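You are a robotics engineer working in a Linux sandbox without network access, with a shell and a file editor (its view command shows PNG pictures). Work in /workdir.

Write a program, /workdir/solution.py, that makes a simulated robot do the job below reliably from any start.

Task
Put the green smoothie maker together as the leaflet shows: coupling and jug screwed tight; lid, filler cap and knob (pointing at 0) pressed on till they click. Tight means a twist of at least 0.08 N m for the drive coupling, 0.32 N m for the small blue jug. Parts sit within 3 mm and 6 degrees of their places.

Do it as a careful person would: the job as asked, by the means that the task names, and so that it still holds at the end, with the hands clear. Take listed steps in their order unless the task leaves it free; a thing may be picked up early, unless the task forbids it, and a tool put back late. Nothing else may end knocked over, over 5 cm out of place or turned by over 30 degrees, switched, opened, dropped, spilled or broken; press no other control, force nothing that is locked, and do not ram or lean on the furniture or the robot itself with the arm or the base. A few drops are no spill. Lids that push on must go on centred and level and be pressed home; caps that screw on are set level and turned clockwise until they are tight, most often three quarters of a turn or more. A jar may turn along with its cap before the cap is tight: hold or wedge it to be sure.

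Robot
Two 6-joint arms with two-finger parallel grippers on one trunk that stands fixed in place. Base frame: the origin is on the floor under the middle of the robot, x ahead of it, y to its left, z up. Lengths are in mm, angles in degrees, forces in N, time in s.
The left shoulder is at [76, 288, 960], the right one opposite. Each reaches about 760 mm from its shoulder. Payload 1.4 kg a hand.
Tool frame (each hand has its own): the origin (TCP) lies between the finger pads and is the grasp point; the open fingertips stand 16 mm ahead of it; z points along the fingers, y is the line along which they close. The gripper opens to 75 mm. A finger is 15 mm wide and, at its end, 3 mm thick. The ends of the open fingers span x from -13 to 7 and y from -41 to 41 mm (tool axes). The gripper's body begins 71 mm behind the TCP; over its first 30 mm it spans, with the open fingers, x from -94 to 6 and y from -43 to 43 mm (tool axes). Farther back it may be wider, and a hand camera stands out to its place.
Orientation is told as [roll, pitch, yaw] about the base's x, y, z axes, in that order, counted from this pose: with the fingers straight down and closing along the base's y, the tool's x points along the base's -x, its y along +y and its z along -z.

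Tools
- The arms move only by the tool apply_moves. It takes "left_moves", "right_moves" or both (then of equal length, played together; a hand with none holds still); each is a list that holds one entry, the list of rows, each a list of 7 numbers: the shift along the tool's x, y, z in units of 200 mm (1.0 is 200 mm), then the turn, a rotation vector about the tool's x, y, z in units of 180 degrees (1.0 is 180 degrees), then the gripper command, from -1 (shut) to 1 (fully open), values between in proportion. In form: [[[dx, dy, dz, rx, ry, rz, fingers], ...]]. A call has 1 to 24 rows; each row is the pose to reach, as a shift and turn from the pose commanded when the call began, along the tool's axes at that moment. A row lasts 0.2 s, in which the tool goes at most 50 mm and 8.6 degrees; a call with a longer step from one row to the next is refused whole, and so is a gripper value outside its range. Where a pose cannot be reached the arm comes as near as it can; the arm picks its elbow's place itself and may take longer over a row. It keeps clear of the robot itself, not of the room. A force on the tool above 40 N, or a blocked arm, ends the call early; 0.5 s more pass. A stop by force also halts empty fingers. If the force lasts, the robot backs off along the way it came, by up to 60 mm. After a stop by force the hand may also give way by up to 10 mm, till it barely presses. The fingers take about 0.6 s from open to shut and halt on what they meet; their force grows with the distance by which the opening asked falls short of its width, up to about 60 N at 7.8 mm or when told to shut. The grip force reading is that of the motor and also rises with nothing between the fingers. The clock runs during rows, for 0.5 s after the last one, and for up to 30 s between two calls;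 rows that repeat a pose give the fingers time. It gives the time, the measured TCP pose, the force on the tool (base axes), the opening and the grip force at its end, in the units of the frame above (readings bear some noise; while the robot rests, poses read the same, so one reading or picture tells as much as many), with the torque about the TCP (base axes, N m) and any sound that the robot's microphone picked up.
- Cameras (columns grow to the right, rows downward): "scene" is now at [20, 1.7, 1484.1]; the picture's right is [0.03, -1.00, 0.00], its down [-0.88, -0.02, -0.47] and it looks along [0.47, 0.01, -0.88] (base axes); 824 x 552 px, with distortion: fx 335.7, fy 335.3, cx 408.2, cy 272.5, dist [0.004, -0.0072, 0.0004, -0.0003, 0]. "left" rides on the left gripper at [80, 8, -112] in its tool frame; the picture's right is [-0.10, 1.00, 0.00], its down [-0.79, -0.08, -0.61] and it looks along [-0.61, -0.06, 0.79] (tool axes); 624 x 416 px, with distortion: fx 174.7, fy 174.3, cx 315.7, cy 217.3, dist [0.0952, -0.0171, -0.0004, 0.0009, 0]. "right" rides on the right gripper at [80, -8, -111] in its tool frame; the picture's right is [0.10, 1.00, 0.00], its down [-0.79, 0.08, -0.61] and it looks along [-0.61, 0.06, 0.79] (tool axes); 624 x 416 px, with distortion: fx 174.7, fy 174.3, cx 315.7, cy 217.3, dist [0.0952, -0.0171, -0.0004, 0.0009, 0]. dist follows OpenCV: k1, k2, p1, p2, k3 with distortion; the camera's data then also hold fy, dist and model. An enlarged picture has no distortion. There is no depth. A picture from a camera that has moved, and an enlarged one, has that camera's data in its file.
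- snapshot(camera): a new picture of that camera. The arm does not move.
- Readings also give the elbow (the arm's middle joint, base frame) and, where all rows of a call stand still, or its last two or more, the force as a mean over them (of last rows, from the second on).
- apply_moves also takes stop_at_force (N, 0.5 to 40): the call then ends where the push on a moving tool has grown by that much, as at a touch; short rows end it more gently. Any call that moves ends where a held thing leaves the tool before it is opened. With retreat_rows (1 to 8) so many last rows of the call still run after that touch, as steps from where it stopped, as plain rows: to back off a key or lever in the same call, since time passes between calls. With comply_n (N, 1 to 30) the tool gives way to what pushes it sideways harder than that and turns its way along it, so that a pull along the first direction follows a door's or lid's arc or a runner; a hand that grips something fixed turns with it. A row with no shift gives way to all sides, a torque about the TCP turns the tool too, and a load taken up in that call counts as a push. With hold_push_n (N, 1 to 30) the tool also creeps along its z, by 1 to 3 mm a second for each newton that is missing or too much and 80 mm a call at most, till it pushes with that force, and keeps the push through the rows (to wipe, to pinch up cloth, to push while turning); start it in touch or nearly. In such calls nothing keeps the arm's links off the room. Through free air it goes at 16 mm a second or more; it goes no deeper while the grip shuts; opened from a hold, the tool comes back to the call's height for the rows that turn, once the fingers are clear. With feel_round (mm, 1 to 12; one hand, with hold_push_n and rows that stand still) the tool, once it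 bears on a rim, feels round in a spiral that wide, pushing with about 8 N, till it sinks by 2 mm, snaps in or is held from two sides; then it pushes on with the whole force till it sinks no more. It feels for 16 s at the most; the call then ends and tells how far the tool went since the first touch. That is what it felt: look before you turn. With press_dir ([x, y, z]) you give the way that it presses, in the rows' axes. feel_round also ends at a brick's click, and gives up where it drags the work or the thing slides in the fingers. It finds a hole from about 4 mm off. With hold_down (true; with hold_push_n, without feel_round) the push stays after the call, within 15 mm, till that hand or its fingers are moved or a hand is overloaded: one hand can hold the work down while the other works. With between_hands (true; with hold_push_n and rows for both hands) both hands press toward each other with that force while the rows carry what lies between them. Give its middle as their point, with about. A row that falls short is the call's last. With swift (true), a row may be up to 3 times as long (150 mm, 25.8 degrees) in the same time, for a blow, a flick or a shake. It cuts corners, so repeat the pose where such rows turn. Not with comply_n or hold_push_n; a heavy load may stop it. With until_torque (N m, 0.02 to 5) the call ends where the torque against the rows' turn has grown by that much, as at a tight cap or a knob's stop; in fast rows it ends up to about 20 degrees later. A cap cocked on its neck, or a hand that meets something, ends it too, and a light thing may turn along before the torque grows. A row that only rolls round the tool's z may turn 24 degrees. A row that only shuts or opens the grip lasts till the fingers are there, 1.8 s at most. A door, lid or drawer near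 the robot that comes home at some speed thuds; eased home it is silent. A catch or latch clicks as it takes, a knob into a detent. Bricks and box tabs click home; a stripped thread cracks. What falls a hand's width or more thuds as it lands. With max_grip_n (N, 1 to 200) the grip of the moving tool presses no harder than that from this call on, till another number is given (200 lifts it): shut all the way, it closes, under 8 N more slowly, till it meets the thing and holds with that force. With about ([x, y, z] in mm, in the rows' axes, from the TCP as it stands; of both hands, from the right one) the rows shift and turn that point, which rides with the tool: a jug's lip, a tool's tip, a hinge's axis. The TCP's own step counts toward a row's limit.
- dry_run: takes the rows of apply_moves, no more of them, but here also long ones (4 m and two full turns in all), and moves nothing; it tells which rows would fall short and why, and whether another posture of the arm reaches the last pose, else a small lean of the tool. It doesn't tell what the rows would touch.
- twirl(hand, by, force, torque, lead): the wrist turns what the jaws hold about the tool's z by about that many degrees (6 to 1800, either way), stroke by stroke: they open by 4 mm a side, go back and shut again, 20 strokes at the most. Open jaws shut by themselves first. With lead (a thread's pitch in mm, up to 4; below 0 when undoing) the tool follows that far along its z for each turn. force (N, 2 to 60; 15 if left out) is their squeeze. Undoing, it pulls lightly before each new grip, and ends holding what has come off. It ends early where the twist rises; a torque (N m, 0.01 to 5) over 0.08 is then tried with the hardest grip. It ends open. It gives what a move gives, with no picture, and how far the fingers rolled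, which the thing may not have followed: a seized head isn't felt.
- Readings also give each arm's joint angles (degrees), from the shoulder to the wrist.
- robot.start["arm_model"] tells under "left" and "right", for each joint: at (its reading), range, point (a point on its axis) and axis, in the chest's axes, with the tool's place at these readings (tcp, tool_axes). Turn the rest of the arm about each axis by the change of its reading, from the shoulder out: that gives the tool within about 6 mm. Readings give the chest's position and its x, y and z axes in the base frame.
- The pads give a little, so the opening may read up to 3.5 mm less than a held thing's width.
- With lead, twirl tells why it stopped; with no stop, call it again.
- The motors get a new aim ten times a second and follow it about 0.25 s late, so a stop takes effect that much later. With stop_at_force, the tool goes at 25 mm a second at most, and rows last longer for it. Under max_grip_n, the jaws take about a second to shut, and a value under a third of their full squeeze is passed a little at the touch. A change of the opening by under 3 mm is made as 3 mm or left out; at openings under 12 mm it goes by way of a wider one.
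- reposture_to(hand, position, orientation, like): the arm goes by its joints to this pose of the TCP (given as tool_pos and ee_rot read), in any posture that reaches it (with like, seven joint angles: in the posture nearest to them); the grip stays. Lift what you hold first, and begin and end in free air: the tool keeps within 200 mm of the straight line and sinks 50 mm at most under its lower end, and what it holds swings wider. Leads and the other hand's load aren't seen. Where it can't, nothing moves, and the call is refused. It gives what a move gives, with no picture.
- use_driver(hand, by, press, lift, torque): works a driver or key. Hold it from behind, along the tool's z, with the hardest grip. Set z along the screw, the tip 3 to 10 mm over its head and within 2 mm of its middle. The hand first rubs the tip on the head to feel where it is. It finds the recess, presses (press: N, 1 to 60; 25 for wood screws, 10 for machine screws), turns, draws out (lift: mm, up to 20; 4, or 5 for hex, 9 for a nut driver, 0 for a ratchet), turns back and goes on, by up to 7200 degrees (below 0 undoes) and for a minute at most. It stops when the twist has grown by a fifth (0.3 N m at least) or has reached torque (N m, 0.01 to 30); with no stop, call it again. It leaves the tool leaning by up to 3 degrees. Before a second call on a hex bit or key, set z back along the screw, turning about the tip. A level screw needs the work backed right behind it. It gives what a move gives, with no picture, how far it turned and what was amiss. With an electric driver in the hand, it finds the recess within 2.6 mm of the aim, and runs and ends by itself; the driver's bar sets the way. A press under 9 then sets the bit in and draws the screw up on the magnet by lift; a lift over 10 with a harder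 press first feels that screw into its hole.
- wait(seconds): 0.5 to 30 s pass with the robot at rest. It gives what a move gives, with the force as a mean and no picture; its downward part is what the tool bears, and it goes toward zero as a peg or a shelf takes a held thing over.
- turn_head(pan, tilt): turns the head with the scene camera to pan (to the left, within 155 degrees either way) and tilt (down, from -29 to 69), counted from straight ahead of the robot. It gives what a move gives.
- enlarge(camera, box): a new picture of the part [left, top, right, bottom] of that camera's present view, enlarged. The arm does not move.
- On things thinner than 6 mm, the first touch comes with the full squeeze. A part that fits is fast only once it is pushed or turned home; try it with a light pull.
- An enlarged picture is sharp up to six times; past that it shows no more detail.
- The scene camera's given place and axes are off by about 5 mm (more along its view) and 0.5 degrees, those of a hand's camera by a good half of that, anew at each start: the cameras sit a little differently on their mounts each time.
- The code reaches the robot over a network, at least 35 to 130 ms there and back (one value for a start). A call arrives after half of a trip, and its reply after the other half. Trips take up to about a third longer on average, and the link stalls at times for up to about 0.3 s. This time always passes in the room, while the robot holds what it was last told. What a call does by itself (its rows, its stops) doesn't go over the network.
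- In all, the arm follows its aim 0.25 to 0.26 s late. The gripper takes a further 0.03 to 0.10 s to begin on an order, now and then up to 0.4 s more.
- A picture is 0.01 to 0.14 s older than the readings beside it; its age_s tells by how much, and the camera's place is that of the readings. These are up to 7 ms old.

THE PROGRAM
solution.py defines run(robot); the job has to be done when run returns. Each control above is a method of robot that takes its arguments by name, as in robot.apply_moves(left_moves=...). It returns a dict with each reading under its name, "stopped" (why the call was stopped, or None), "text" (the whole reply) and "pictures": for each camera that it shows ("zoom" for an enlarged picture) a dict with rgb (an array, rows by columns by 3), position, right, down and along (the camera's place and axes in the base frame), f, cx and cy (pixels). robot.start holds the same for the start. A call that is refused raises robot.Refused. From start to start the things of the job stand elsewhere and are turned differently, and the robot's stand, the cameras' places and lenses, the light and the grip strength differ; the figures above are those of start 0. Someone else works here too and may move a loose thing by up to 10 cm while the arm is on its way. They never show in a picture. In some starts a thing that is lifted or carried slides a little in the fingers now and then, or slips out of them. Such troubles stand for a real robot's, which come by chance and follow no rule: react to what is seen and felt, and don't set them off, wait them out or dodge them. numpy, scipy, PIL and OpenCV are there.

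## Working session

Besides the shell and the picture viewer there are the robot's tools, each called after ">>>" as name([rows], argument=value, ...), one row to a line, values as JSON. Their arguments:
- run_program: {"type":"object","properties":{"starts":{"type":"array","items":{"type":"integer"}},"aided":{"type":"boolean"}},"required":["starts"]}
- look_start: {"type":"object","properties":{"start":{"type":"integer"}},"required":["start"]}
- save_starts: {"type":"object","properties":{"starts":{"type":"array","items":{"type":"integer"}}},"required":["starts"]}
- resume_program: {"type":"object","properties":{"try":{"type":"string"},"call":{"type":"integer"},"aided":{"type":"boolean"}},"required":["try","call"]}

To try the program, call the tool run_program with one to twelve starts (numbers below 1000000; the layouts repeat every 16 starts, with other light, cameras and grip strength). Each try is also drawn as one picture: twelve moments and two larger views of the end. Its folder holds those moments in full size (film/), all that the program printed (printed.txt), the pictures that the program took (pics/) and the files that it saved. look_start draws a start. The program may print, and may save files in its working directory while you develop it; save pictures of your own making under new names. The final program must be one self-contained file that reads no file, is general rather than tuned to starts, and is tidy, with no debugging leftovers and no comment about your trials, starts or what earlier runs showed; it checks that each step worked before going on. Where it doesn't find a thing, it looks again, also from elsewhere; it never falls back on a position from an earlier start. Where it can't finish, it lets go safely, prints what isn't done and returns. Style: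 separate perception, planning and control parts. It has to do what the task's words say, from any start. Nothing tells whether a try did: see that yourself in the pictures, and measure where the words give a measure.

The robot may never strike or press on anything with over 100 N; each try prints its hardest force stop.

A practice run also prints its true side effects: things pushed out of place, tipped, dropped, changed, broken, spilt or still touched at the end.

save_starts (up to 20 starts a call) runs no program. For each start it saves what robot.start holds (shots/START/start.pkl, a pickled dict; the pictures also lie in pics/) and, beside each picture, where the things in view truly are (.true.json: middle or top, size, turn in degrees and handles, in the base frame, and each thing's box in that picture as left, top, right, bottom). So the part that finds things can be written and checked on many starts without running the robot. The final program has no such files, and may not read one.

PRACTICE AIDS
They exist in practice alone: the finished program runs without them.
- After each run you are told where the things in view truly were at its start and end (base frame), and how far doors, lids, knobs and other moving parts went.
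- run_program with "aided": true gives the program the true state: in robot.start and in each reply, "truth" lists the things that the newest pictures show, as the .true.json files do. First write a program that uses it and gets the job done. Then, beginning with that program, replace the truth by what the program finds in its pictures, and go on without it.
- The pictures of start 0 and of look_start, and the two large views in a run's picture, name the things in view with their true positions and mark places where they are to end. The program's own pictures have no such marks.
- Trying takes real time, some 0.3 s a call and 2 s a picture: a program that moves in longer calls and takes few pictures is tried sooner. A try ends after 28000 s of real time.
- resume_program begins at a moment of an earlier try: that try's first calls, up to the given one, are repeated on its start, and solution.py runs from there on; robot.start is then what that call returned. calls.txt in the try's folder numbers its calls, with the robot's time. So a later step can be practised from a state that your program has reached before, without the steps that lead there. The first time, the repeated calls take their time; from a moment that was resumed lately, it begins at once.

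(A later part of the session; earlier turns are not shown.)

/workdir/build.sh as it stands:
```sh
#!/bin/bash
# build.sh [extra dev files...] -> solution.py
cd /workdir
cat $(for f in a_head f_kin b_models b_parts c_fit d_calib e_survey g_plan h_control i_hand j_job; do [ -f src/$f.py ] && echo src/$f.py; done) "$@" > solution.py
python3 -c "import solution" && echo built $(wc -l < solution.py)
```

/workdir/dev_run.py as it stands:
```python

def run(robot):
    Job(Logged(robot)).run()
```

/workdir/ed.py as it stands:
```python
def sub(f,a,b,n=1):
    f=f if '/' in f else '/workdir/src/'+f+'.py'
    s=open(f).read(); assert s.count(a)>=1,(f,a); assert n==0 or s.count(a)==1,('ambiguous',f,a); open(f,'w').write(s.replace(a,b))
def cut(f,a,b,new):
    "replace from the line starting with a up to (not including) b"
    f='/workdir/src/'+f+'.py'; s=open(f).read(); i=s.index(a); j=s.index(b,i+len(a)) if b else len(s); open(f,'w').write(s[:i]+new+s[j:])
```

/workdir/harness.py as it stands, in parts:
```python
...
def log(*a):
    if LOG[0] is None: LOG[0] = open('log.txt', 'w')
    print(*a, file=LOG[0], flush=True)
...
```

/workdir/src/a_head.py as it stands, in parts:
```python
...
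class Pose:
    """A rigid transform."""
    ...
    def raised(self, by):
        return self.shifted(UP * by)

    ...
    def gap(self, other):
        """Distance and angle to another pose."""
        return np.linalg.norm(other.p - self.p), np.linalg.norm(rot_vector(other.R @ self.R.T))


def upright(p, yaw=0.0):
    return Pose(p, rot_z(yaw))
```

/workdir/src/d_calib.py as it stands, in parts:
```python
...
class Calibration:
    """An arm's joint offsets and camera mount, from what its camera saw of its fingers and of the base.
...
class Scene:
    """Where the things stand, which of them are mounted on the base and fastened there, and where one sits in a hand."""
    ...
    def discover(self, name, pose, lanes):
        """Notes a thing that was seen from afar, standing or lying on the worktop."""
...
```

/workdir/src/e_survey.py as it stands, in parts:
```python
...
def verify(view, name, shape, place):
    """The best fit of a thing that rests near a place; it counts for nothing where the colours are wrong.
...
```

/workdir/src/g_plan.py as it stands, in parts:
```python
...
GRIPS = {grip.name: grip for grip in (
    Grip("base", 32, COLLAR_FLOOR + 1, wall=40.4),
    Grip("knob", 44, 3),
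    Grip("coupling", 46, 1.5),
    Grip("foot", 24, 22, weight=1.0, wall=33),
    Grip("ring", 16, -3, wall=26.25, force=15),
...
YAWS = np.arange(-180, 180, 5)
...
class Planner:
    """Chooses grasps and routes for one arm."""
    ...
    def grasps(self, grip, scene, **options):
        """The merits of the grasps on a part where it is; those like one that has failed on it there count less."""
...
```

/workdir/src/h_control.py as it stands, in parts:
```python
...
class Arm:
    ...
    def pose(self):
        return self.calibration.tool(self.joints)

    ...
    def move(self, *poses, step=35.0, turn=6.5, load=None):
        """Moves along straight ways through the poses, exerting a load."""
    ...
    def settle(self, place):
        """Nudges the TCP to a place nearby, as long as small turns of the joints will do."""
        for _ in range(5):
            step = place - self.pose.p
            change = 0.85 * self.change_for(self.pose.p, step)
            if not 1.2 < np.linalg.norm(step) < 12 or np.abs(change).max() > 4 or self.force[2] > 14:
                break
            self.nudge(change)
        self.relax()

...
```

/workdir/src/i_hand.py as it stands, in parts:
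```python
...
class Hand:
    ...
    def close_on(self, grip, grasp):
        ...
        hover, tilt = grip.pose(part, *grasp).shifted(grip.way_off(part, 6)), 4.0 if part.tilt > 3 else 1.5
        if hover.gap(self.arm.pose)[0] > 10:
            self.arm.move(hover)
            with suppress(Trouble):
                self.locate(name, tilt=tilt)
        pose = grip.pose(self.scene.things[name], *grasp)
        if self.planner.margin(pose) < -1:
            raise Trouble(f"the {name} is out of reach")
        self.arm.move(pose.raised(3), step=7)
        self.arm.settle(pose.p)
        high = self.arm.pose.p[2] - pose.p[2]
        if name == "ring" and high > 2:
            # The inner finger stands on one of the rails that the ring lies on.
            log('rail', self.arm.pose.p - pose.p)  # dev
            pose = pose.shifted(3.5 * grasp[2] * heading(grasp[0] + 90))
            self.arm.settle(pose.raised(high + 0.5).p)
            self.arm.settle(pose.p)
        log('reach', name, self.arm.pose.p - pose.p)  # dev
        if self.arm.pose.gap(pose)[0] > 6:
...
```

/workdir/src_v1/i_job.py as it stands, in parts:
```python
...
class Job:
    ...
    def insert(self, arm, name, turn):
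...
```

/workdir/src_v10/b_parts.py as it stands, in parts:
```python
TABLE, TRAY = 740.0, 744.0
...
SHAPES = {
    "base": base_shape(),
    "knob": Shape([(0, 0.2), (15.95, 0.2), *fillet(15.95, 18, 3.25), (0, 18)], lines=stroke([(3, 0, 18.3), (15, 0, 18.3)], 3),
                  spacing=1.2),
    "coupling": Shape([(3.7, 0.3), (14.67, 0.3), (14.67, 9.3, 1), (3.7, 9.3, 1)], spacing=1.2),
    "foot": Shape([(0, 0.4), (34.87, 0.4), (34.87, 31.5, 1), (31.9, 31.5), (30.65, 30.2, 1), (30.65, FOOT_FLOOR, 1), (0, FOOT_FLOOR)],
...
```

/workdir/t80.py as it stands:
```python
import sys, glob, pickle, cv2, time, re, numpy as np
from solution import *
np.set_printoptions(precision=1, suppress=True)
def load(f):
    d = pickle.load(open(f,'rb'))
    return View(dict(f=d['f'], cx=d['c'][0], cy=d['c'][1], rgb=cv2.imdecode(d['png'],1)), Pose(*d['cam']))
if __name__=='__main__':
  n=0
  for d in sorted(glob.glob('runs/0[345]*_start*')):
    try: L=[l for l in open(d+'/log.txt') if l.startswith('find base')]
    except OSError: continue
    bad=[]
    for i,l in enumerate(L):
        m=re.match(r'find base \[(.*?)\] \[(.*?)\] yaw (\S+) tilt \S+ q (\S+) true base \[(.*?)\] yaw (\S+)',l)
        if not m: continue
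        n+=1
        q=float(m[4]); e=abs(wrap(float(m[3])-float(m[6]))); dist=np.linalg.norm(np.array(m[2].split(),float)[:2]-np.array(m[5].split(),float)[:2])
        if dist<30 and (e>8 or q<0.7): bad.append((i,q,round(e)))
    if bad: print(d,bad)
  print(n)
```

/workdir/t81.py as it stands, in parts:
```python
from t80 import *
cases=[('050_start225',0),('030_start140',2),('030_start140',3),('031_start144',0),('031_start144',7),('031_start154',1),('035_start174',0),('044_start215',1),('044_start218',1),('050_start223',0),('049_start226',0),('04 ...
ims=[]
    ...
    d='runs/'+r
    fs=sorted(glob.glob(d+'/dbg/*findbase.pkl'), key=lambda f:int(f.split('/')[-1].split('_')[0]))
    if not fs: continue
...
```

```bash
cd /workdir; grep -n -B14 "reach coupling" runs/050_start223/log.txt | cut -c1-170 | grep -B14 -m3 "reach coupling" | tail -50
```

```text
255-examine knob [ 0.1 -0.1 -0.2] yaw 3.8 tilt 1.0 knob [368. -62. 774.] yaw 122.0 tilt 0 base [448.1 -12.2 740. ] yaw -148.0 tilt 0
256-DONE knob
257-plan coupling 1.5050654864832262 (np.int64(-40), np.int64(15), 0) 143.7104193476556
258-  #190 t196.3 apply  l rows 21 p[285.7 110.3 803.9] F[ 0.  -0.2 -0.3] T[-0.01, 0.0, -0.03] w44.4/0 
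259-look coupling [283.1 112.6 744.9] yaw -0.0 tilt 0.4 q 0.83 moved [-11.    4.1   0.9] true coupling [285. 115. 744.] yaw -45.0 tilt 0
260-  #192 t197.3 apply  l rows 1 p[277.5 110.3 780.7] F[0.2 1.1 0.6] T[0.02, 0.03, -0.01] w44.4/0 
261-look coupling [282.3 112.5 745.4] yaw -0.0 tilt 0.4 q 0.89 moved [-0.8 -0.1  0.5] true coupling [285. 115. 744.] yaw -45.0 tilt 0
262-  #194 t198.4 apply  l rows 2 p[275.8 109.8 765.9] F[-0.9  0.4  1. ] T[0.02, 0.01, -0.03] w44.4/0 
263-  #195 t199.2 apply  l rows 1 p[275.  111.2 764. ] F[-0.6  1.5  2.2] T[-0.01, 0.05, -0.06] w44.2/0 
264-  #196 t199.9 apply  l rows 1 p[275.  110.9 764.3] F[0.  1.3 1.9] T[-0.01, 0.03, -0.01] w44.4/0 
265-  #197 t200.7 apply  l rows 1 p[274.9 110.9 764. ] F[-0.7  1.2  3.1] T[0.01, 0.08, 0.01] w44.4/0 
266-  #198 t201.4 apply  l rows 1 p[280.4 106.7 765.2] F[0.4 0.1 0.1] T[0.05, 0.0, -0.06] w44.4/0 
267-  #199 t202.2 apply  l rows 1 p[279.7 107.4 764.9] F[-0.1 -0.1 -0.2] T[0.0, 0.02, -0.01] w44.4/0 
268-  #200 t202.9 apply  l rows 1 p[279.6 108.5 765.1] F[-0.6 -0.3  0. ] T[0.0, 0.0, -0.03] w44.4/0 
269:reach coupling [ 2.3 -1.3  0.7]
--
295-look coupling [451.9 -15.4 834.6] yaw -4.6 tilt 0.2 q 0.92 moved [-0.   0.2  2.3] true coupling [448. -13. 834.] yaw -50.0 tilt 0
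296-examine coupling [-0.1 -0.2  2.3] yaw 143.8 tilt 0.1 coupling [448. -13. 834.] yaw -50.0 tilt 0 base [448.1 -12.2 740. ] yaw -148.0 tilt 0
297-stroke plan coupling (np.float64(184.9991371727858), (np.int64(20), np.int64(15), 0))
298-  #223 t225.8 apply  l rows 17 p[448.8 -19.1 885.2] F[-0.9  1.2  0.1] T[0.0, -0.02, -0.01] w45.6/0 
299-look base [451.3 -16.3 739.4] yaw -148.6 tilt 0.1 q 0.95 moved [-0.9 -0.4 -0.7] true base [448.1 -12.2 740. ] yaw -148.0 tilt 0
300-  #225 t226.9 apply  l rows 1 p[446.9 -20.4 874.9] F[1.9 1.2 1. ] T[0.03, 0.02, -0.03] w45.6/0 
301-look base [450.5 -17.4 739.2] yaw -148.7 tilt 0.1 q 0.97 moved [-0.8 -1.1 -0.1] true base [448.1 -12.2 740. ] yaw -148.0 tilt 0
302-  #227 t228.2 apply  l rows 3 p[445.7 -20.8 860.4] F[0.7 0.1 1.2] T[0.02, 0.05, 0.01] w45.6/0 
303-  #228 t229.0 apply  l rows 1 p[446.6 -20.2 859.7] F[-0.7  0.1  0.1] T[0.02, 0.04, 0.0] w45.6/0 
304-  #229 t229.8 apply  l rows 1 p[445.8 -19.2 853. ] F[-2.   1.6  2.2] T[-0.02, -0.01, 0.0] w45.6/0 
305-  #230 t230.5 apply  l rows 1 p[447.5 -20.8 856.1] F[ 1.2 -1.3 -0.4] T[0.0, 0.03, 0.0] w45.6/0 
306-  #231 t231.3 apply  l rows 1 p[445.6 -19.5 854.1] F[ 1.1 -0.5  0.4] T[-0.03, 0.01, -0.01] w45.6/0 
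307-  #232 t232.2 apply  l rows 1 p[446.3 -19.  855.6] F[ 1.5 -1.3 -0.2] T[0.02, 0.0, 0.01] w45.6/0 
308-  #233 t233.0 apply  l rows 1 p[445.4 -18.8 855.9] F[-1.   1.  -0.7] T[-0.01, 0.0, 0.03] w45.6/0 
309:reach coupling [-1.2  0.7  0.5]
--
343-turn 120 hand -119.9 T 0.01 0 [ 0.2 -0.3 -1. ] . -13. 834.] yaw -168.0 tilt 0 base -148
344-  #252 t253.1 apply  l rows 1 p[442.  -11.9 855.4] F[-1.2  0.4 -0.2] T[-0.09, 0.28, 0.0] w27.2/55 
345-  #253 t254.1 apply  l rows 1 p[443.5 -13.8 858.6] F[-1.1  1.5  0.1] T[-0.04, -0.01, 0.0] w46.0/0 
346-  #254 t255.2 apply  l rows 3 p[445.8 -15.6 887.4] F[-2.9  1.8 -0.7] T[0.01, -0.03, -0.03] w46.0/0 
347-stroke plan coupling (np.float64(184.999344608152), (np.int64(20), np.int64(15), 0))
348-  #255 t261.0 apply  l rows 24 p[434.  -13.  882.7] F[ 1.5 -0.8  0.1] T[0.02, 0.01, -0.02] w46.0/0 
349-  #256 t263.0 apply  l rows 7 p[445.5 -17.9 879. ] F[ 1.1 -2.1 -0.4] T[0.01, 0.0, -0.01] w46.0/0 
350-look base [451.5 -17.1 740.3] yaw -148.7 tilt 0.1 q 0.95 moved [ 1.  -0.7  0.6] true base [448.1 -12.2 740. ] yaw -148.0 tilt 0
351-  #258 t264.4 apply  l rows 3 p[446.4 -19.6 861.2] F[0.3 1.1 1.6] T[0.0, 0.04, -0.01] w46.0/0 
352-  #259 t265.2 apply  l rows 1 p[446.7 -19.4 859.5] F[-1.1  1.5  0.1] T[-0.03, -0.02, 0.0] w46.0/0 
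353-  #260 t266.0 apply  l rows 1 p[446.5 -20.7 854.2] F[ 0.5 -0.7  0.7] T[0.01, 0.04, 0.0] w46.0/0 
354-  #261 t266.8 apply  l rows 1 p[446.8 -19.6 855.2] F[ 1.9 -2.3  0.7] T[-0.02, 0.01, -0.02] w46.0/0 
355-  #262 t267.5 apply  l rows 1 p[445.9 -20.5 856. ] F[ 2.4 -1.4  0.6] T[0.0, 0.02, -0.04] w46.0/0 
356-  #263 t268.3 apply  l rows 1 p[445.3 -18.9 855.2] F[-1.6  0.9  0.3] T[0.0, 0.0, -0.02] w46.0/0 
357:reach coupling [-1.4  1.2 -1.3]
```

```bash
cd /workdir; grep -n "reach coupling" runs/050_start223/log.txt; grep -n -B12 -A3 "reach coupling \[ *-\?[5-9]\|reach coupling \[.* -\?[5-9]\.[0-9] *\]\|reach coupling \[ *[-0-9.]* *-\?[5-9]" runs/050_start223/log.txt | cut -c1-170 | head -40
```

```text
269:reach coupling [ 2.3 -1.3  0.7]
309:reach coupling [-1.2  0.7  0.5]
357:reach coupling [-1.4  1.2 -1.3]
406:reach coupling [ 3.8 -3.2  6.3]
429:reach coupling [ 0.5 -1.1  1.3]
475:reach coupling [-1.3  0.  -0. ]
521:reach coupling [ 0.3 -0.1 -0.3]
568:reach coupling [-0.7 -0.1 -0.4]
619:reach coupling [-1.2  0.5 -0.5]
394-  #284 t291.2 apply  l rows 3 p[444.1 -14.3 879.4] F[ 2.4 -1.4  0.5] T[0.01, -0.01, 0.0] w46.2/0 
395-stroke plan coupling (np.float64(184.9993748092375), (np.int64(20), np.int64(15), 0))
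396-  #285 t297.1 apply  l rows 24 p[431.  -12.2 878.9] F[ 0.6 -0.4  0.2] T[-0.03, -0.01, 0.0] w46.2/0 
397-  #286 t299.1 apply  l rows 7 p[445.  -17.9 879.3] F[ 3.  -3.1 -0.2] T[0.0, 0.03, -0.05] w46.2/0 
398-look base [451.  -17.2 740.7] yaw -148.7 tilt 0.1 q 0.95 moved [ 0.6 -0.4  0.7] true base [448.1 -12.2 740. ] yaw -148.0 tilt 0
399-  #288 t300.6 apply  l rows 3 p[447.2 -19.1 862.3] F[-0.2  0.1  1.3] T[-0.02, 0.0, 0.02] w46.2/0 
400-  #289 t301.3 apply  l rows 1 p[448.  -20.7 861.5] F[ 0.7 -0.7  1.1] T[0.02, -0.01, -0.04] w46.2/0 
401-  #290 t302.1 apply  l rows 1 p[447.2 -19.1 859.1] F[-0.6  0.2  1.2] T[0.0, -0.01, -0.02] w46.2/0 
402-  #291 t302.8 apply  l rows 1 p[446.8 -19.7 853.4] F[-2.8  2.4 -0.4] T[0.01, 0.02, 0.02] w46.2/0 
403-  #292 t303.6 apply  l rows 1 p[446.6 -17.9 854.4] F[ 1.  -1.8  0. ] T[-0.05, 0.04, 0.01] w46.2/0 
404-  #293 t304.3 apply  l rows 1 p[446.8 -18.2 854.7] F[-1.8  2.1 -0.8] T[-0.02, -0.01, 0.0] w46.2/0 
405-  #294 t305.1 apply  l rows 1 p[450.9 -21.9 863.4] F[-2.7  1.8  0.6] T[-0.02, -0.03, -0.01] w46.2/0 
406:reach coupling [ 3.8 -3.2  6.3]
407-TROUBLE coupling the fingers do not get down to the coupling
408-  #295 t310.5 apply  l rows 24 p[ 229.7  435.3 1001.5] F[ 0.9 -0.4  1.1] T[0.02, 0.01, 0.06] w46.2/0 
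409-  #296 t311.2 apply  l rows 1 p[ 229.5  435.3 1001.5] F[ 1.3 -0.1  0.9] T[0.01, 0.0, -0.01] w46.2/0 
--
417-find ring [362.4 175.3] [362.3 175.3 751.2] yaw 0.0 tilt 0.2 q 0.94 true ring [352. 182. 752.] yaw -45.0 tilt 0
418-lanes ring [(45, 15)]
419-find foot [302.2 294.2] [302.2 294.2 739.4] yaw 148.1 tilt 0.6 q 0.86 true foot [290. 300. 744.] yaw 148.0 tilt 0
420-stroke plan coupling (np.float64(184.47866916326092), (np.int64(35), np.int64(25), 0))
421-  #309 t323.6 apply  l rows 24 p[468.2  69.5 910.4] F[-3.4  2.6 -1.1] T[-0.01, 0.04, -0.05] w46.2/0 
422-  #310 t325.1 apply  l rows 5 p[450.7 -25.4 882.1] F[-1.8  1.7 -0.6] T[0.0, 0.02, -0.05] w46.2/0 
423-look base [451.5 -16.1 739.6] yaw -148.6 tilt 0.2 q 0.96 moved [-6.3  4.1 -0.4] true base [448.1 -12.2 740. ] yaw -148.0 tilt 0
424-  #312 t326.4 apply  l rows 1 p[445.1 -19.9 867.1] F[ 3.3 -3.4 -0.1] T[0.01, 0.01, -0.02] w46.2/0 
425-look base [451.3 -17.1 741.8] yaw -148.6 tilt 0.0 q 0.92 moved [-0.3 -1.   2.2] true base [448.1 -12.2 740. ] yaw -148.0 tilt 0
426-  #314 t327.6 apply  l rows 2 p[444.7 -21.  858.4] F[-0.1 -0.4  0.7] T[0.02, 0.02, 0.01] w46.2/0 
427-  #315 t328.4 apply  l rows 1 p[446.8 -20.6 857.3] F[-2.   2.5 -0.4] T[-0.04, 0.04, 0.02] w46.2/0 
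428-  #316 t329.2 apply  l rows 1 p[447.1 -21.3 859. ] F[-0.1 -0.8  1.2] T[0.01, 0.02, 0.01] w46.2/0 
429:reach coupling [ 0.5 -1.1  1.3]
430-  #317 t330.1 apply {'max_grip_n': 200} l rows 1 p[445.8 -20.5 858.5] F[-3.2  2.3  0.9] T[-0.38, -0.18, -0.03] w28.4/55 
431-look base [450.3 -16.8 739.8] yaw -148.6 tilt 0.2 q 0.92 moved [-1.   0.3 -2.1] true base [448.1 -12.2 740. ] yaw -148.0 tilt 0
432-  #319 t331.3 apply  l rows 2 p[446.  -19.8 858.8] F[-1.2  1.2  2.3] T[-0.41, -0.2, 0.03] w28.2/55 
--
556-  #391 t419.2 apply  l rows 1 p[441.8 -14.8 854.5] F[-2.3  0.1 -0.4] T[-0.01, 0.0, 0.02] w27.8/55 
557-  #392 t420.1 apply  l rows 1 p[441.2 -15.  854.9] F[-0.6  0.3 -0.6] T[-0.03, 0.03, 0.01] w45.8/0 
558-  #393 t421.3 apply  l rows 3 p[441.2 -12.4 876.9] F[-1.3  2.6 -0.9] T[0.02, -0.02, -0.02] w45.8/0 
559-stroke plan coupling (np.float64(184.9285122306526), (np.int64(35), np.int64(15), 0))
560-  #394 t427.1 apply  l rows 24 p[432.  -16.5 881.3] F[0.6 0.4 0.2] T[-0.03, 0.02, -0.01] w45.8/0 
561-  #395 t429.1 apply  l rows 7 p[446.9 -18.9 881.8] F[-1.   1.5 -0.3] T[-0.01, 0.03, -0.01] w45.8/0 
```

```bash
cd /workdir; cat > /tmp/e.py <<'EOF'
from ed import *
sub('h_control','self.force[2] > 14','self.force[2] > 9')
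sub('i_hand','''        self.arm.move(pose.raised(3), step=7)
        self.arm.settle(pose.p)
        high =''','''        for _ in range(2):
            self.arm.move(pose.raised(3), step=7)
            self.arm.settle(pose.p)
            if self.arm.pose.gap(pose)[0] < 4.5:
                break
        high =''')
EOF
python3 /tmp/e.py; ./build.sh harness.py dev_run.py
cat > t83.py <<'EOF'
from t59 import *
np.set_printoptions(precision=2,suppress=True,linewidth=200)
S=Scene()
import re
for l in open('runs/050_start224/log.txt'):
    if l.startswith('find') and float(l.split(' q ')[1].split()[0])>.7 and l.split()[1] not in S.things:
        nm=l.split()[1]; t=l[l.index('true'):]; p=np.array(re.findall(r'\[(.*?)\]',t)[0].split(),float); yaw=float(t.split('yaw')[1].split()[0])
        S.discover(nm,upright(p,yaw),[]); print(nm,p,yaw)
    if l.startswith('lanes') or l.startswith('plan') or l.startswith('TROUBLE'): print(l.strip())
pl=Planner(Calibration(1,Pose()))
T=pl.grasps(GRIPS['knob'],S)
for k,m in T.items():
    if m.max()>0: print(k,[(int(YAWS[i]),round(m[i],2)) for i in np.flatnonzero(m>0)])
EOF
python3 t83.py; python3 - <<'EOF'
import sys
sys.path.insert(0,'/workdir')
from t80 import *
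for r,i in [('050_start225',0),('031_start144',0),('030_start140',2),('031_start154',1),('035_start174',0),('044_start215',1)]:
    d='runs/'+r
    fs=sorted(glob.glob(d+'/dbg/*findbase.pkl'), key=lambda f:int(f.split('/')[-1].split('_')[0]))
    if not fs: continue
    l=[l for l in open(d+'/log.txt') if l.startswith('find base')][i]
    place=np.array([*map(float,re.findall(r'\[(.*?)\]',l)[0].split()),TRAY]); v=load(fs[i])
    t=time.time(); q,p=verify(v,'base',SHAPES['base'],place); print(r,'%.2f'%q,p.p,'%.0f'%p.yaw,'%.1fs'%(time.time()-t),l[l.index(' yaw'):].strip())
EOF
```

```text
built 2448
base [454.4  -1.1 740. ] -146.0
jug [ 712.6 -195.4  744. ] -36.0
lid [ 569. -201.  744.] -36.0
cap [ 685. -318.  744.] -36.0
ring [352. 182. 752.] -45.0
lanes ring [(45, 15)]
foot [306. 281. 744.] 83.0
coupling [285. 115. 744.] -45.0
knob [183. 162. 744.] 65.0
lanes knob [(np.float64(-135.0), np.float64(34.5))]
plan knob -inf (np.int64(-180), np.int64(-45), 0) 119.79692298876131
lanes ring [(45, 15)]
plan stop knob [248. 174. 744.] 2.18337681817167 (np.int64(-5), np.int64(-40), 0) -60
plan stop knob [248. 198. 744.] 2.1434706711006326 (np.int64(-5), np.int64(-40), 0) -70
plan stop knob [248. 222. 744.] 2.146649198083237 (np.int64(-5), np.int64(-40), 0) -75
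plan stop knob [272. 186. 744.] 2.1378227724849515 (np.int64(-5), np.int64(-40), 0) -85
plan stop knob [ 464. -114.  744.] -7.936481378008626 (np.int64(5), np.int64(-20), 0) -170
TROUBLE knob the fingers do not get down to the knob
lanes ring [(45, 15)]
plan knob -inf (np.int64(-180), np.int64(-45), 0) 119.74141301888926
lanes ring [(45, 15)]
TROUBLE knob the knob and its seat are not both within reach
lanes ring [(45, 15)]
lanes knob [(np.float64(-135.0), np.float64(34.5))]
plan knob -inf (np.int64(-180), np.int64(-45), 0) 119.88422157400146
lanes ring [(45, 15)]
plan stop knob [248. 174. 744.] 2.0116000791399578 (np.int64(0), np.int64(-15), 0) -60
plan stop knob [248. 198. 744.] 1.9981983654764996 (np.int64(0), np.int64(-15), 0) -70
plan stop knob [248. 222. 744.] 1.9847786547056399 (np.int64(0), np.int64(-15), 0) -75
plan stop knob [272. 198. 744.] 2.0149876042601944 (np.int64(0), np.int64(-15), 0) -40
plan stop knob [ 464. -114.  744.] -7.94561184783283 (np.int64(5), np.int64(-20), 0) -170
TROUBLE knob the knob is not where it was
lanes ring [(45, 15)]
lanes knob [(np.float64(-135.0), np.float64(34.5))]
plan knob -inf (np.int64(-180), np.int64(-45), 0) 119.89765626825033
lanes ring [(45, 15)]
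plan stop knob [248. 174. 744.] 2.0105496828981875 (np.int64(0), np.int64(-15), 0) -60
plan stop knob [248. 198. 744.] 1.9971508580262238 (np.int64(0), np.int64(-15), 0) -70
plan stop knob [248. 222. 744.] 1.9835747090998905 (np.int64(0), np.int64(-15), 0) -75
plan stop knob [272. 186. 744.] 2.010780131979315 (np.int64(0), np.int64(-10), 0) -40
plan stop knob [ 464. -114.  744.] -7.945520601543597 (np.int64(5), np.int64(-20), 0) -170
TROUBLE knob the knob is not where it was
lanes ring [(45, 15)]
lanes knob [(np.float64(-135.0), np.float64(34.5))]
plan knob -inf (np.int64(-180), np.int64(-45), 0) 120.07969922448876
lanes ring [(45, 15)]
plan stop knob [248. 174. 744.] 2.012777854353117 (np.int64(0), np.int64(-15), 0) -60
plan stop knob [248. 198. 744.] 1.9993771753399276 (np.int64(0), np.int64(-15), 0) -70
plan stop knob [248. 222. 744.] 1.9863456622066646 (np.int64(0), np.int64(-15), 0) -75
plan stop knob [272. 186. 744.] 2.004242365572475 (np.int64(0), np.int64(-15), 0) -40
plan stop knob [ 464. -114.  744.] -8.315668752736174 (np.int64(5), np.int64(-25), 0) -165
TROUBLE knob the knob is not where it was
lanes ring [(45, 15)]
lanes knob [(np.float64(-135.0), np.float64(34.5))]
plan knob -inf (np.int64(-180), np.int64(-45), 0) 119.96000571402374
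lanes ring [(45, 15)]
plan stop knob [248. 174. 744.] 2.016852499617491 (np.int64(0), np.int64(-15), 0) -60
plan stop knob [248. 198. 744.] 2.003451414036704 (np.int64(0), np.int64(-15), 0) -70
plan stop knob [248. 222. 744.] 1.9898843969757436 (np.int64(0), np.int64(-15), 0) -75
plan stop knob [272. 198. 744.] 2.020240024737728 (np.int64(0), np.int64(-15), 0) -40
plan stop knob [ 464. -114.  744.] -7.95217496054389 (np.int64(5), np.int64(-20), 0) -170
TROUBLE knob the knob is not where it was
lanes ring [(45, 15)]
lanes knob [(np.float64(-135.0), np.float64(34.5))]
plan knob -inf (np.int64(-180), np.int64(-45), 0) 119.86920817549822
lanes ring [(45, 15)]
plan stop knob [248. 174. 744.] 2.0065270580419603 (np.int64(0), np.int64(-15), 0) -60
plan stop knob [248. 198. 744.] 1.9931269644392826 (np.int64(0), np.int64(-15), 0) -70
plan stop knob [248. 222. 744.] 1.979789486241676 (np.int64(0), np.int64(-15), 0) -75
plan stop knob [272. 198. 744.] 2.009914583162197 (np.int64(0), np.int64(-15), 0) -40
plan stop knob [ 464. -114.  744.] -8.29444558491898 (np.int64(5), np.int64(-25), 0) -165
TROUBLE knob the knob is not where it was
lanes ring [(45, 15)]
lanes knob [(np.float64(-135.0), np.float64(34.5))]
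plan knob -inf (np.int64(-180), np.int64(-45), 0) 119.86621980297019
lanes ring [(45, 15)]
plan stop knob [248. 174. 744.] 2.0049400932244934 (np.int64(0), np.int64(-15), 0) -60
plan stop knob [248. 198. 744.] 1.991543431548244 (np.int64(0), np.int64(-15), 0) -70
plan stop knob [248. 222. 744.] 1.9780437970073061 (np.int64(0), np.int64(-15), 0) -75
plan stop knob [272. 186. 744.] 1.9964220807217952 (np.int64(0), np.int64(-15), 0) -40
plan stop knob [ 464. -114.  744.] -8.29474958742797 (np.int64(5), np.int64(-25), 0) -165
TROUBLE knob the knob is not where it was
(np.int64(-40), 0) [(10, np.float64(0.56))]
(np.int64(-35), 0) [(5, np.float64(0.8)), (10, np.float64(0.62))]
(np.int64(-30), 0) [(-10, np.float64(0.27)), (-5, np.float64(0.3)), (0, np.float64(0.32)), (5, np.float64(0.29)), (10, np.float64(0.25))]
(np.int64(-25), 0) [(-10, np.float64(0.3)), (-5, np.float64(0.33)), (0, np.float64(0.35)), (5, np.float64(0.31)), (10, np.float64(0.27))]
(np.int64(-20), 0) [(-10, np.float64(0.31)), (-5, np.float64(0.35)), (0, np.float64(0.38)), (5, np.float64(0.33)), (10, np.float64(0.29))]
(np.int64(-15), 0) [(-5, np.float64(0.35)), (0, np.float64(0.39)), (5, np.float64(0.34))]
(np.int64(-10), 0) [(0, np.float64(0.39))]
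(np.int64(-5), 0) [(0, np.float64(0.37))]
050_start225 0.98 [645.8   1.4 740.5] -176 1.2s yaw -2.7 tilt 1.0 q 0.56 true base [644.4  -4.5 740. ] yaw -176.0 tilt 0
031_start144 0.95 [462.4  -1.6 745.3] -145 1.2s yaw -144.0 tilt 0.7 q 0.49 true base [454.4  -1.1 740. ] yaw -146.0 tilt 0
030_start140 0.78 [464.8  -5.  743.2] 173 1.1s yaw 179.6 tilt 0.4 q 0.44 true base [462.2  -6.3 740. ] yaw 173.0 tilt 0
031_start154 0.98 [494.8  17.4 735.2] -176 1.2s yaw 13.9 tilt 0.1 q 0.37 true base [490.4  15.5 740. ] yaw -176.0 tilt 0
035_start174 0.74 [542.1  23.7 728.9] -176 1.2s yaw -175.7 tilt 1.6 q 0.64 true base [549.4  24.5 740. ] yaw -176.0 tilt 0
044_start215 0.96 [493.9 -15.7 738.4] 174 1.2s yaw -6.1 tilt 0.8 q 0.36 true base [483.3 -18.7 740. ] yaw 174.0 tilt 0
```

>>> run_program(starts=[224,223,229,240,239,256], aided=true)

```text
start 224: the program ran to its end; ended at 917 s after 751 calls; force stops 0; side effects: none; picture: runs/053_start224/film.png
truly, at the start (base frame, mm): green motor base middle [425.0, -21.0, 792.0], turned -56.0 degrees; jug foot middle [306.0, 281.0, 760.0], turned 83.0 degrees; sealing ring middle [352.0, 182.0, 754.0], turned -45.0 degrees; speed knob middle [183.0, 162.0, 753.0], turned -115.0 degrees; drive coupling middle [285.0, 115.0, 750.0], turned -45.0 degrees; small blue jug middle [730.0, -208.0, 819.0], turned 144.0 degrees; small black lid middle [569.0, -201.0, 759.0], turned -36.0 degrees; yellow filler cap middle [685.0, -318.0, 758.0], turned -36.0 degrees; baking tray middle [282.0, 197.0, 746.0], turned -45.0 degrees; leaflet middle [632.0, 345.0, 873.0], turned -34.0 degrees
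truly, at the end (base frame, mm): green motor base middle [423.0, -18.0, 792.0], turned -60.0 degrees; jug foot middle [453.0, 0.0, 848.0], turned 120.0 degrees; sealing ring middle [453.0, 0.0, 854.0], turned -118.0 degrees; speed knob middle [372.0, -48.0, 783.0], turned -58.0 degrees; drive coupling middle [453.0, 0.0, 838.0], turned -24.0 degrees; small blue jug middle [450.0, 21.0, 931.0], turned -83.0 degrees; small black lid middle [453.0, 0.0, 1011.0], turned -11.0 degrees; yellow filler cap middle [453.0, 0.0, 1032.0], turned -1.0 degrees; baking tray middle [282.0, 197.0, 746.0], turned -45.0 degrees; leaflet middle [632.0, 345.0, 873.0], turned -34.0 degrees
knob: the knob is not where it was
The smoothie maker is put together.

start 223: the program ran to its end; ended at 879 s after 770 calls; force stops 0; side effects: none; picture: runs/053_start223/film.png
truly, at the start (base frame, mm): green motor base middle [418.0, -31.0, 792.0], turned -59.0 degrees; jug foot middle [290.0, 300.0, 760.0], turned 148.0 degrees; sealing ring middle [352.0, 182.0, 754.0], turned -45.0 degrees; speed knob middle [231.0, 175.0, 753.0], turned -96.0 degrees; drive coupling middle [285.0, 115.0, 750.0], turned -45.0 degrees; small blue jug middle [765.0, -201.0, 819.0], turned 116.0 degrees; small black lid middle [625.0, -121.0, 759.0], turned -64.0 degrees; yellow filler cap middle [675.0, -278.0, 758.0], turned -64.0 degrees; baking tray middle [281.0, 197.0, 746.0], turned -45.0 degrees; leaflet middle [525.0, 404.0, 873.0], turned -45.0 degrees
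truly, at the end (base frame, mm): green motor base middle [416.0, -29.0, 792.0], turned -62.0 degrees; jug foot middle [446.0, -12.0, 848.0], turned 118.0 degrees; sealing ring middle [447.0, -12.0, 854.0], turned -114.0 degrees; speed knob middle [365.0, -56.0, 783.0], turned -62.0 degrees; drive coupling middle [448.0, -12.0, 838.0], turned -54.0 degrees; small blue jug middle [459.0, 6.0, 931.0], turned -126.0 degrees; small black lid middle [447.0, -12.0, 1011.0], turned -42.0 degrees; yellow filler cap middle [447.0, -12.0, 1032.0], turned -28.0 degrees; leaflet middle [525.0, 404.0, 873.0], turned -45.0 degrees; baking tray middle [282.0, 196.0, 746.0], turned -45.0 degrees
jug: the jug is out of reach
The smoothie maker is put together.

start 229: the program ran to its end; ended at 1024 s after 954 calls; force stops 0; side effects: none; picture: runs/053_start229/film.png
truly, at the start (base frame, mm): green motor base middle [481.0, -99.0, 792.0], turned -88.0 degrees; jug foot middle [617.0, 226.0, 760.0], turned 60.0 degrees; sealing ring middle [578.0, 80.0, 754.0], turned -90.0 degrees; speed knob middle [512.0, 155.0, 753.0], turned 109.0 degrees; drive coupling middle [483.0, 80.0, 750.0], turned -90.0 degrees; small blue jug middle [564.0, -461.0, 819.0], turned 92.0 degrees; small black lid middle [470.0, -330.0, 759.0], turned -88.0 degrees; yellow filler cap middle [450.0, -494.0, 758.0], turned -88.0 degrees; baking tray middle [517.0, -406.0, 746.0], turned -88.0 degrees
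truly, at the end (base frame, mm): green motor base middle [457.0, -105.0, 792.0], turned -33.0 degrees; jug foot middle [475.0, -74.0, 848.0], turned -34.0 degrees; sealing ring middle [475.0, -74.0, 854.0], turned -114.0 degrees; speed knob middle [425.0, -154.0, 783.0], turned -33.0 degrees; drive coupling middle [476.0, -75.0, 838.0], turned -50.0 degrees; small blue jug middle [489.0, -57.0, 931.0], turned -128.0 degrees; small black lid middle [475.0, -74.0, 1011.0], turned -31.0 degrees; yellow filler cap middle [475.0, -74.0, 1032.0], turned -33.0 degrees; baking tray middle [517.0, -406.0, 746.0], turned -88.0 degrees
foot: stopped in row 4 (left hand): the held thing left the tool
ring: the seat of the ring is out of reach
The smoothie maker is put together.

start 240: the program ran to its end; ended at 1051 s after 1067 calls; force stops 0; side effects: none; picture: runs/053_start240/film.png
truly, at the start (base frame, mm): green motor base middle [425.0, -21.0, 792.0], turned -56.0 degrees; jug foot middle [306.0, 281.0, 760.0], turned 83.0 degrees; sealing ring middle [352.0, 182.0, 754.0], turned -45.0 degrees; speed knob middle [183.0, 162.0, 753.0], turned -115.0 degrees; drive coupling middle [285.0, 115.0, 750.0], turned -45.0 degrees; small blue jug middle [730.0, -208.0, 819.0], turned 144.0 degrees; small black lid middle [569.0, -201.0, 759.0], turned -36.0 degrees; yellow filler cap middle [685.0, -318.0, 758.0], turned -36.0 degrees; baking tray middle [282.0, 197.0, 746.0], turned -45.0 degrees; leaflet middle [632.0, 345.0, 873.0], turned -34.0 degrees
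truly, at the end (base frame, mm): green motor base middle [423.0, -20.0, 792.0], turned -59.0 degrees; jug foot middle [453.0, -1.0, 848.0], turned 121.0 degrees; sealing ring middle [453.0, 0.0, 854.0], turned -115.0 degrees; speed knob middle [373.0, -51.0, 783.0], turned -58.0 degrees; drive coupling middle [453.0, -2.0, 838.0], turned -41.0 degrees; small blue jug middle [460.0, 19.0, 931.0], turned -109.0 degrees; small black lid middle [453.0, -1.0, 1011.0], turned -10.0 degrees; yellow filler cap middle [453.0, -1.0, 1032.0], turned 4.0 degrees; baking tray middle [281.0, 196.0, 746.0], turned -45.0 degrees; leaflet middle [632.0, 345.0, 873.0], turned -34.0 degrees
knob: the fingers do not get down to the knob
knob: the knob and its seat are not both within reach
knob: the knob is not where it was
knob: the knob is not where it was
knob: the knob is not where it was
The smoothie maker is put together.

start 239: the program ran to its end; ended at 964 s after 870 calls; force stops 0; side effects: none; picture: runs/053_start239/film.png
truly, at the start (base frame, mm): green motor base middle [418.0, -31.0, 792.0], turned -59.0 degrees; jug foot middle [290.0, 300.0, 760.0], turned 149.0 degrees; sealing ring middle [352.0, 182.0, 754.0], turned -45.0 degrees; speed knob middle [231.0, 175.0, 753.0], turned -96.0 degrees; drive coupling middle [285.0, 115.0, 750.0], turned -45.0 degrees; small blue jug middle [765.0, -201.0, 819.0], turned 116.0 degrees; small black lid middle [625.0, -120.0, 759.0], turned -64.0 degrees; yellow filler cap middle [675.0, -278.0, 758.0], turned -64.0 degrees; baking tray middle [281.0, 197.0, 746.0], turned -45.0 degrees; leaflet middle [525.0, 404.0, 873.0], turned -45.0 degrees
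truly, at the end (base frame, mm): green motor base middle [417.0, -30.0, 792.0], turned -60.0 degrees; jug foot middle [447.0, -12.0, 848.0], turned 120.0 degrees; sealing ring middle [447.0, -12.0, 854.0], turned -112.0 degrees; speed knob middle [367.0, -59.0, 783.0], turned -59.0 degrees; drive coupling middle [448.0, -12.0, 838.0], turned -42.0 degrees; small blue jug middle [459.0, 5.0, 931.0], turned -125.0 degrees; small black lid middle [447.0, -12.0, 1011.0], turned -54.0 degrees; yellow filler cap middle [447.0, -12.0, 1032.0], turned -28.0 degrees; leaflet middle [525.0, 404.0, 873.0], turned -45.0 degrees; baking tray middle [281.0, 197.0, 746.0], turned -45.0 degrees
lid: the seat of the lid is out of reach
The smoothie maker is put together.

start 256: the program ran to its end; ended at 927 s after 861 calls; force stops 0; side effects: none; picture: runs/053_start256/film.png
truly, at the start (base frame, mm): green motor base middle [425.0, -21.0, 792.0], turned -56.0 degrees; jug foot middle [306.0, 281.0, 760.0], turned 83.0 degrees; sealing ring middle [352.0, 182.0, 754.0], turned -45.0 degrees; speed knob middle [183.0, 162.0, 753.0], turned -115.0 degrees; drive coupling middle [285.0, 115.0, 750.0], turned -45.0 degrees; small blue jug middle [730.0, -208.0, 819.0], turned 144.0 degrees; small black lid middle [569.0, -201.0, 759.0], turned -36.0 degrees; yellow filler cap middle [685.0, -318.0, 758.0], turned -36.0 degrees; baking tray middle [282.0, 197.0, 746.0], turned -45.0 degrees
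truly, at the end (base frame, mm): green motor base middle [420.0, -17.0, 792.0], turned -63.0 degrees; jug foot middle [452.0, -1.0, 848.0], turned 117.0 degrees; sealing ring middle [451.0, 0.0, 854.0], turned -119.0 degrees; speed knob middle [368.0, -44.0, 783.0], turned -62.0 degrees; drive coupling middle [451.0, -1.0, 838.0], turned -53.0 degrees; small blue jug middle [450.0, 20.0, 931.0], turned -86.0 degrees; small black lid middle [452.0, -1.0, 1011.0], turned -11.0 degrees; yellow filler cap middle [452.0, -1.0, 1032.0], turned -1.0 degrees; baking tray middle [282.0, 197.0, 746.0], turned -45.0 degrees
The smoothie maker is put together.
```

```bash
cd /workdir; grep -n "^TROUBLE\|^plan\|^DONE\|^reach knob\|^align\|^lanes knob" runs/053_start240/log.txt | cut -c1-150 | head -60; echo; grep -n "^TROUBLE\|^plan\|^DONE\|^reach knob\|^align\|^lanes knob" runs/053_start224/log.txt | cut -c1-150 | head -30
```

```text
1:align [  80.     8.  -111.5] [ 0.7 -0.1  0.3]
2:align [  80.    -8.  -111.5] [ 1.  -0.8 -0.8]
55:lanes knob [(np.float64(-135.0), np.float64(34.5))]
56:plan knob -inf (np.int64(-180), np.int64(-45), 0) 119.10182023369805
75:plan stop knob [248. 162. 744.] 2.1226219164809037 (np.int64(5), np.int64(-40), 0) -60
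76:plan stop knob [248. 186. 744.] 2.105492365765388 (np.int64(5), np.int64(-40), 0) -70
77:plan stop knob [248. 210. 744.] 1.8792956724731735 (np.int64(5), np.int64(-20), 0) -70
78:plan stop knob [272. 162. 744.] 2.1026873722370305 (np.int64(5), np.int64(-40), 0) -80
79:plan stop knob [272. 186. 744.] 2.0837806941438695 (np.int64(5), np.int64(-40), 0) -85
94:reach knob [ 0.7 -1.8  8.4]
95:TROUBLE knob the fingers do not get down to the knob
116:plan knob -inf (np.int64(-180), np.int64(-45), 0) 119.78957972103888
134:TROUBLE knob the knob and its seat are not both within reach
156:lanes knob [(np.float64(-135.0), np.float64(34.5))]
157:plan knob -inf (np.int64(-180), np.int64(-45), 0) 119.30104105057592
176:plan stop knob [248. 162. 744.] 1.9671124887302773 (np.int64(0), np.int64(-15), 0) -60
177:plan stop knob [248. 186. 744.] 1.9580786905298226 (np.int64(0), np.int64(-15), 0) -65
178:plan stop knob [248. 210. 744.] 1.947534056836591 (np.int64(0), np.int64(-15), 0) -70
179:plan stop knob [272. 162. 744.] 1.973707317095179 (np.int64(0), np.int64(-10), 0) -40
180:plan stop knob [272. 186. 744.] 1.9719157427498977 (np.int64(0), np.int64(-15), 0) -45
185:plan stop knob [248. 150. 744.] 2.8625453536275995 (np.int64(15), np.int64(-20), 0) -55
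186:plan stop knob [248. 174. 744.] 2.8530794883046244 (np.int64(15), np.int64(-20), 0) -60
187:plan stop knob [272. 162. 744.] 2.8488296644608506 (np.int64(20), np.int64(-20), 0) -30
188:plan stop knob [248. 198. 744.] 2.83996853227982 (np.int64(15), np.int64(-20), 0) -70
189:plan stop knob [272. 186. 744.] 2.862385095708613 (np.int64(15), np.int64(-20), 0) -45
194:TROUBLE knob the knob is not where it was
217:lanes knob [(np.float64(-135.0), np.float64(34.5))]
218:plan knob -inf (np.int64(-180), np.int64(-45), 0) 119.24347406466325
237:plan stop knob [248. 162. 744.] 1.9625315883031909 (np.int64(0), np.int64(-15), 0) -60
238:plan stop knob [248. 186. 744.] 1.9534993778422076 (np.int64(0), np.int64(-15), 0) -65
239:plan stop knob [248. 210. 744.] 1.9429547642982232 (np.int64(0), np.int64(-15), 0) -70
240:plan stop knob [272. 162. 744.] 1.9691279246691078 (np.int64(0), np.int64(-10), 0) -40
241:plan stop knob [272. 186. 744.] 1.9673363503238264 (np.int64(0), np.int64(-15), 0) -45
246:TROUBLE knob the knob is not where it was
271:lanes knob [(np.float64(-135.0), np.float64(34.5))]
272:plan knob -inf (np.int64(-180), np.int64(-45), 0) 119.20373220355867
291:plan stop knob [248. 162. 744.] 1.7387371413485642 (np.int64(0), np.int64(-10), 0) -60
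292:plan stop knob [248. 186. 744.] 1.72970417201926 (np.int64(0), np.int64(-10), 0) -65
293:plan stop knob [248. 210. 744.] 1.7191595488445264 (np.int64(0), np.int64(-10), 0) -70
294:plan stop knob [272. 162. 744.] 1.745390726275887 (np.int64(0), np.int64(-10), 0) -40
295:plan stop knob [272. 186. 744.] 1.7435411826129084 (np.int64(0), np.int64(-10), 0) -45
300:TROUBLE knob the knob is not where it was
325:lanes knob [(np.float64(-135.0), np.float64(34.5))]
326:plan knob -inf (np.int64(-180), np.int64(-45), 0) 119.40989411220511
345:plan stop knob [248. 162. 744.] 1.7461444268592792 (np.int64(0), np.int64(-25), 0) -60
346:plan stop knob [248. 186. 744.] 1.7371116292436877 (np.int64(0), np.int64(-25), 0) -65
347:plan stop knob [248. 210. 744.] 1.7265670082481115 (np.int64(0), np.int64(-25), 0) -70
348:plan stop knob [272. 162. 744.] 1.7310214067961371 (np.int64(0), np.int64(-25), 0) -75
349:plan stop knob [272. 186. 744.] 1.7298343676831447 (np.int64(0), np.int64(-25), 0) -70
359:reach knob [-0.7  0.3  0.8]
370:plan knob 1.5314860530387968 (np.int64(-100), np.int64(25), 0) -0.34697422496401487
379:reach knob [-1.   0.9  0.4]
565:reach knob [-0.1  0.3 -0.2]
578:DONE knob
579:plan coupling 1.5016947903895979 (np.int64(-50), np.int64(15), 0) 150.80312438846522
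950:DONE coupling
951:plan foot 1.594444266032905 (np.int64(-40), np.int64(15), 1) 178.5379038830422
995:DONE foot
996:plan ring 1.376662941636629 (np.int64(30), np.int64(15), 1) 166.43356532828295
1041:DONE ring

1:align [  80.     8.  -111.5] [-1.9  0.3  2.4]
2:align [  80.    -8.  -111.5] [-0.4  1.   0.1]
40:align [  77.5    8.5 -110.3] [0.6 1.  1.3]
57:lanes knob [(np.float64(-135.0), np.float64(34.5))]
58:plan knob -inf (np.int64(-180), np.int64(-45), 0) 119.89077599439554
77:plan stop knob [248. 174. 744.] 2.0247546090904986 (np.int64(0), np.int64(-15), 0) -60
78:plan stop knob [248. 198. 744.] 2.0109010477455573 (np.int64(0), np.int64(-15), 0) -70
79:plan stop knob [248. 222. 744.] 1.9974312813765616 (np.int64(0), np.int64(-15), 0) -75
80:plan stop knob [272. 198. 744.] 2.0272461159086315 (np.int64(0), np.int64(-15), 0) -40
81:plan stop knob [ 464. -114.  744.] -7.94858375384142 (np.int64(5), np.int64(-20), 0) -170
86:TROUBLE knob the knob is not where it was
111:lanes knob [(np.float64(-135.0), np.float64(34.5))]
112:plan knob -inf (np.int64(-180), np.int64(-45), 0) 120.03025177820632
131:plan stop knob [248. 174. 744.] 1.9612999840965872 (np.int64(0), np.int64(-30), 0) -65
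132:plan stop knob [248. 198. 744.] 1.9499009744787725 (np.int64(0), np.int64(-30), 0) -70
133:plan stop knob [248. 222. 744.] 1.935745526105701 (np.int64(0), np.int64(-30), 0) -75
134:plan stop knob [272. 198. 744.] 1.9260723702001892 (np.int64(0), np.int64(-30), 0) -85
135:plan stop knob [ 464. -114.  744.] -7.976728477213775 (np.int64(5), np.int64(-20), 0) -170
138:align [  78.3    7.4 -109.4] [-0.2  0.1  0.1]
145:reach knob [-0.3  0.7  0. ]
156:plan knob 1.5299394760513596 (np.int64(-105), np.int64(25), 0) 0.2443593209327446
165:reach knob [-0.9  0.7  0.3]
211:DONE knob
212:plan coupling 1.5275893965253937 (np.int64(-55), np.int64(15), 0) 170.00729993502193
568:DONE coupling
569:plan foot 1.594256593114457 (np.int64(-40), np.int64(15), 1) -179.5964485005686
611:DONE foot
612:plan ring 1.3758661249147337 (np.int64(30), np.int64(15), 1) 167.8967548725792
659:DONE ring
661:plan jug -inf (np.int64(-180), np.int64(-45), -1) 21.74559393901052
```

```bash
cd /workdir; grep -n "base \[" runs/053_start229/log.txt | sed -E 's/^([0-9]+):.*(true )?base (\[[^]]*\] yaw [-0-9.]+).*/\1 \3/' | awk '{k=$2$3$4$5$6$7; if(k!=p)print; p=k}' | head -50; grep -n "^TROUBLE\|^DONE" runs/053_start229/log.txt
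```

```text
6 [516.5 -97.8 740. ] yaw -178.0
440 [516.6 -93.7 740. ] yaw -141.0
761 [516.7 -91.1 740. ] yaw -144.0
832:reach base [-1.   0.2  0.3]
834 [517.1 -91.6 740. ] yaw -145.0
840 [476.3 -75.2 740. ] yaw -123.0
360:DONE knob
784:DONE coupling
807:TROUBLE foot stopped in row 4 (left hand): the held thing left the tool
897:DONE foot
916:TROUBLE ring the seat of the ring is out of reach
998:DONE ring
1183:DONE jug
1235:DONE lid
1284:DONE cap
```

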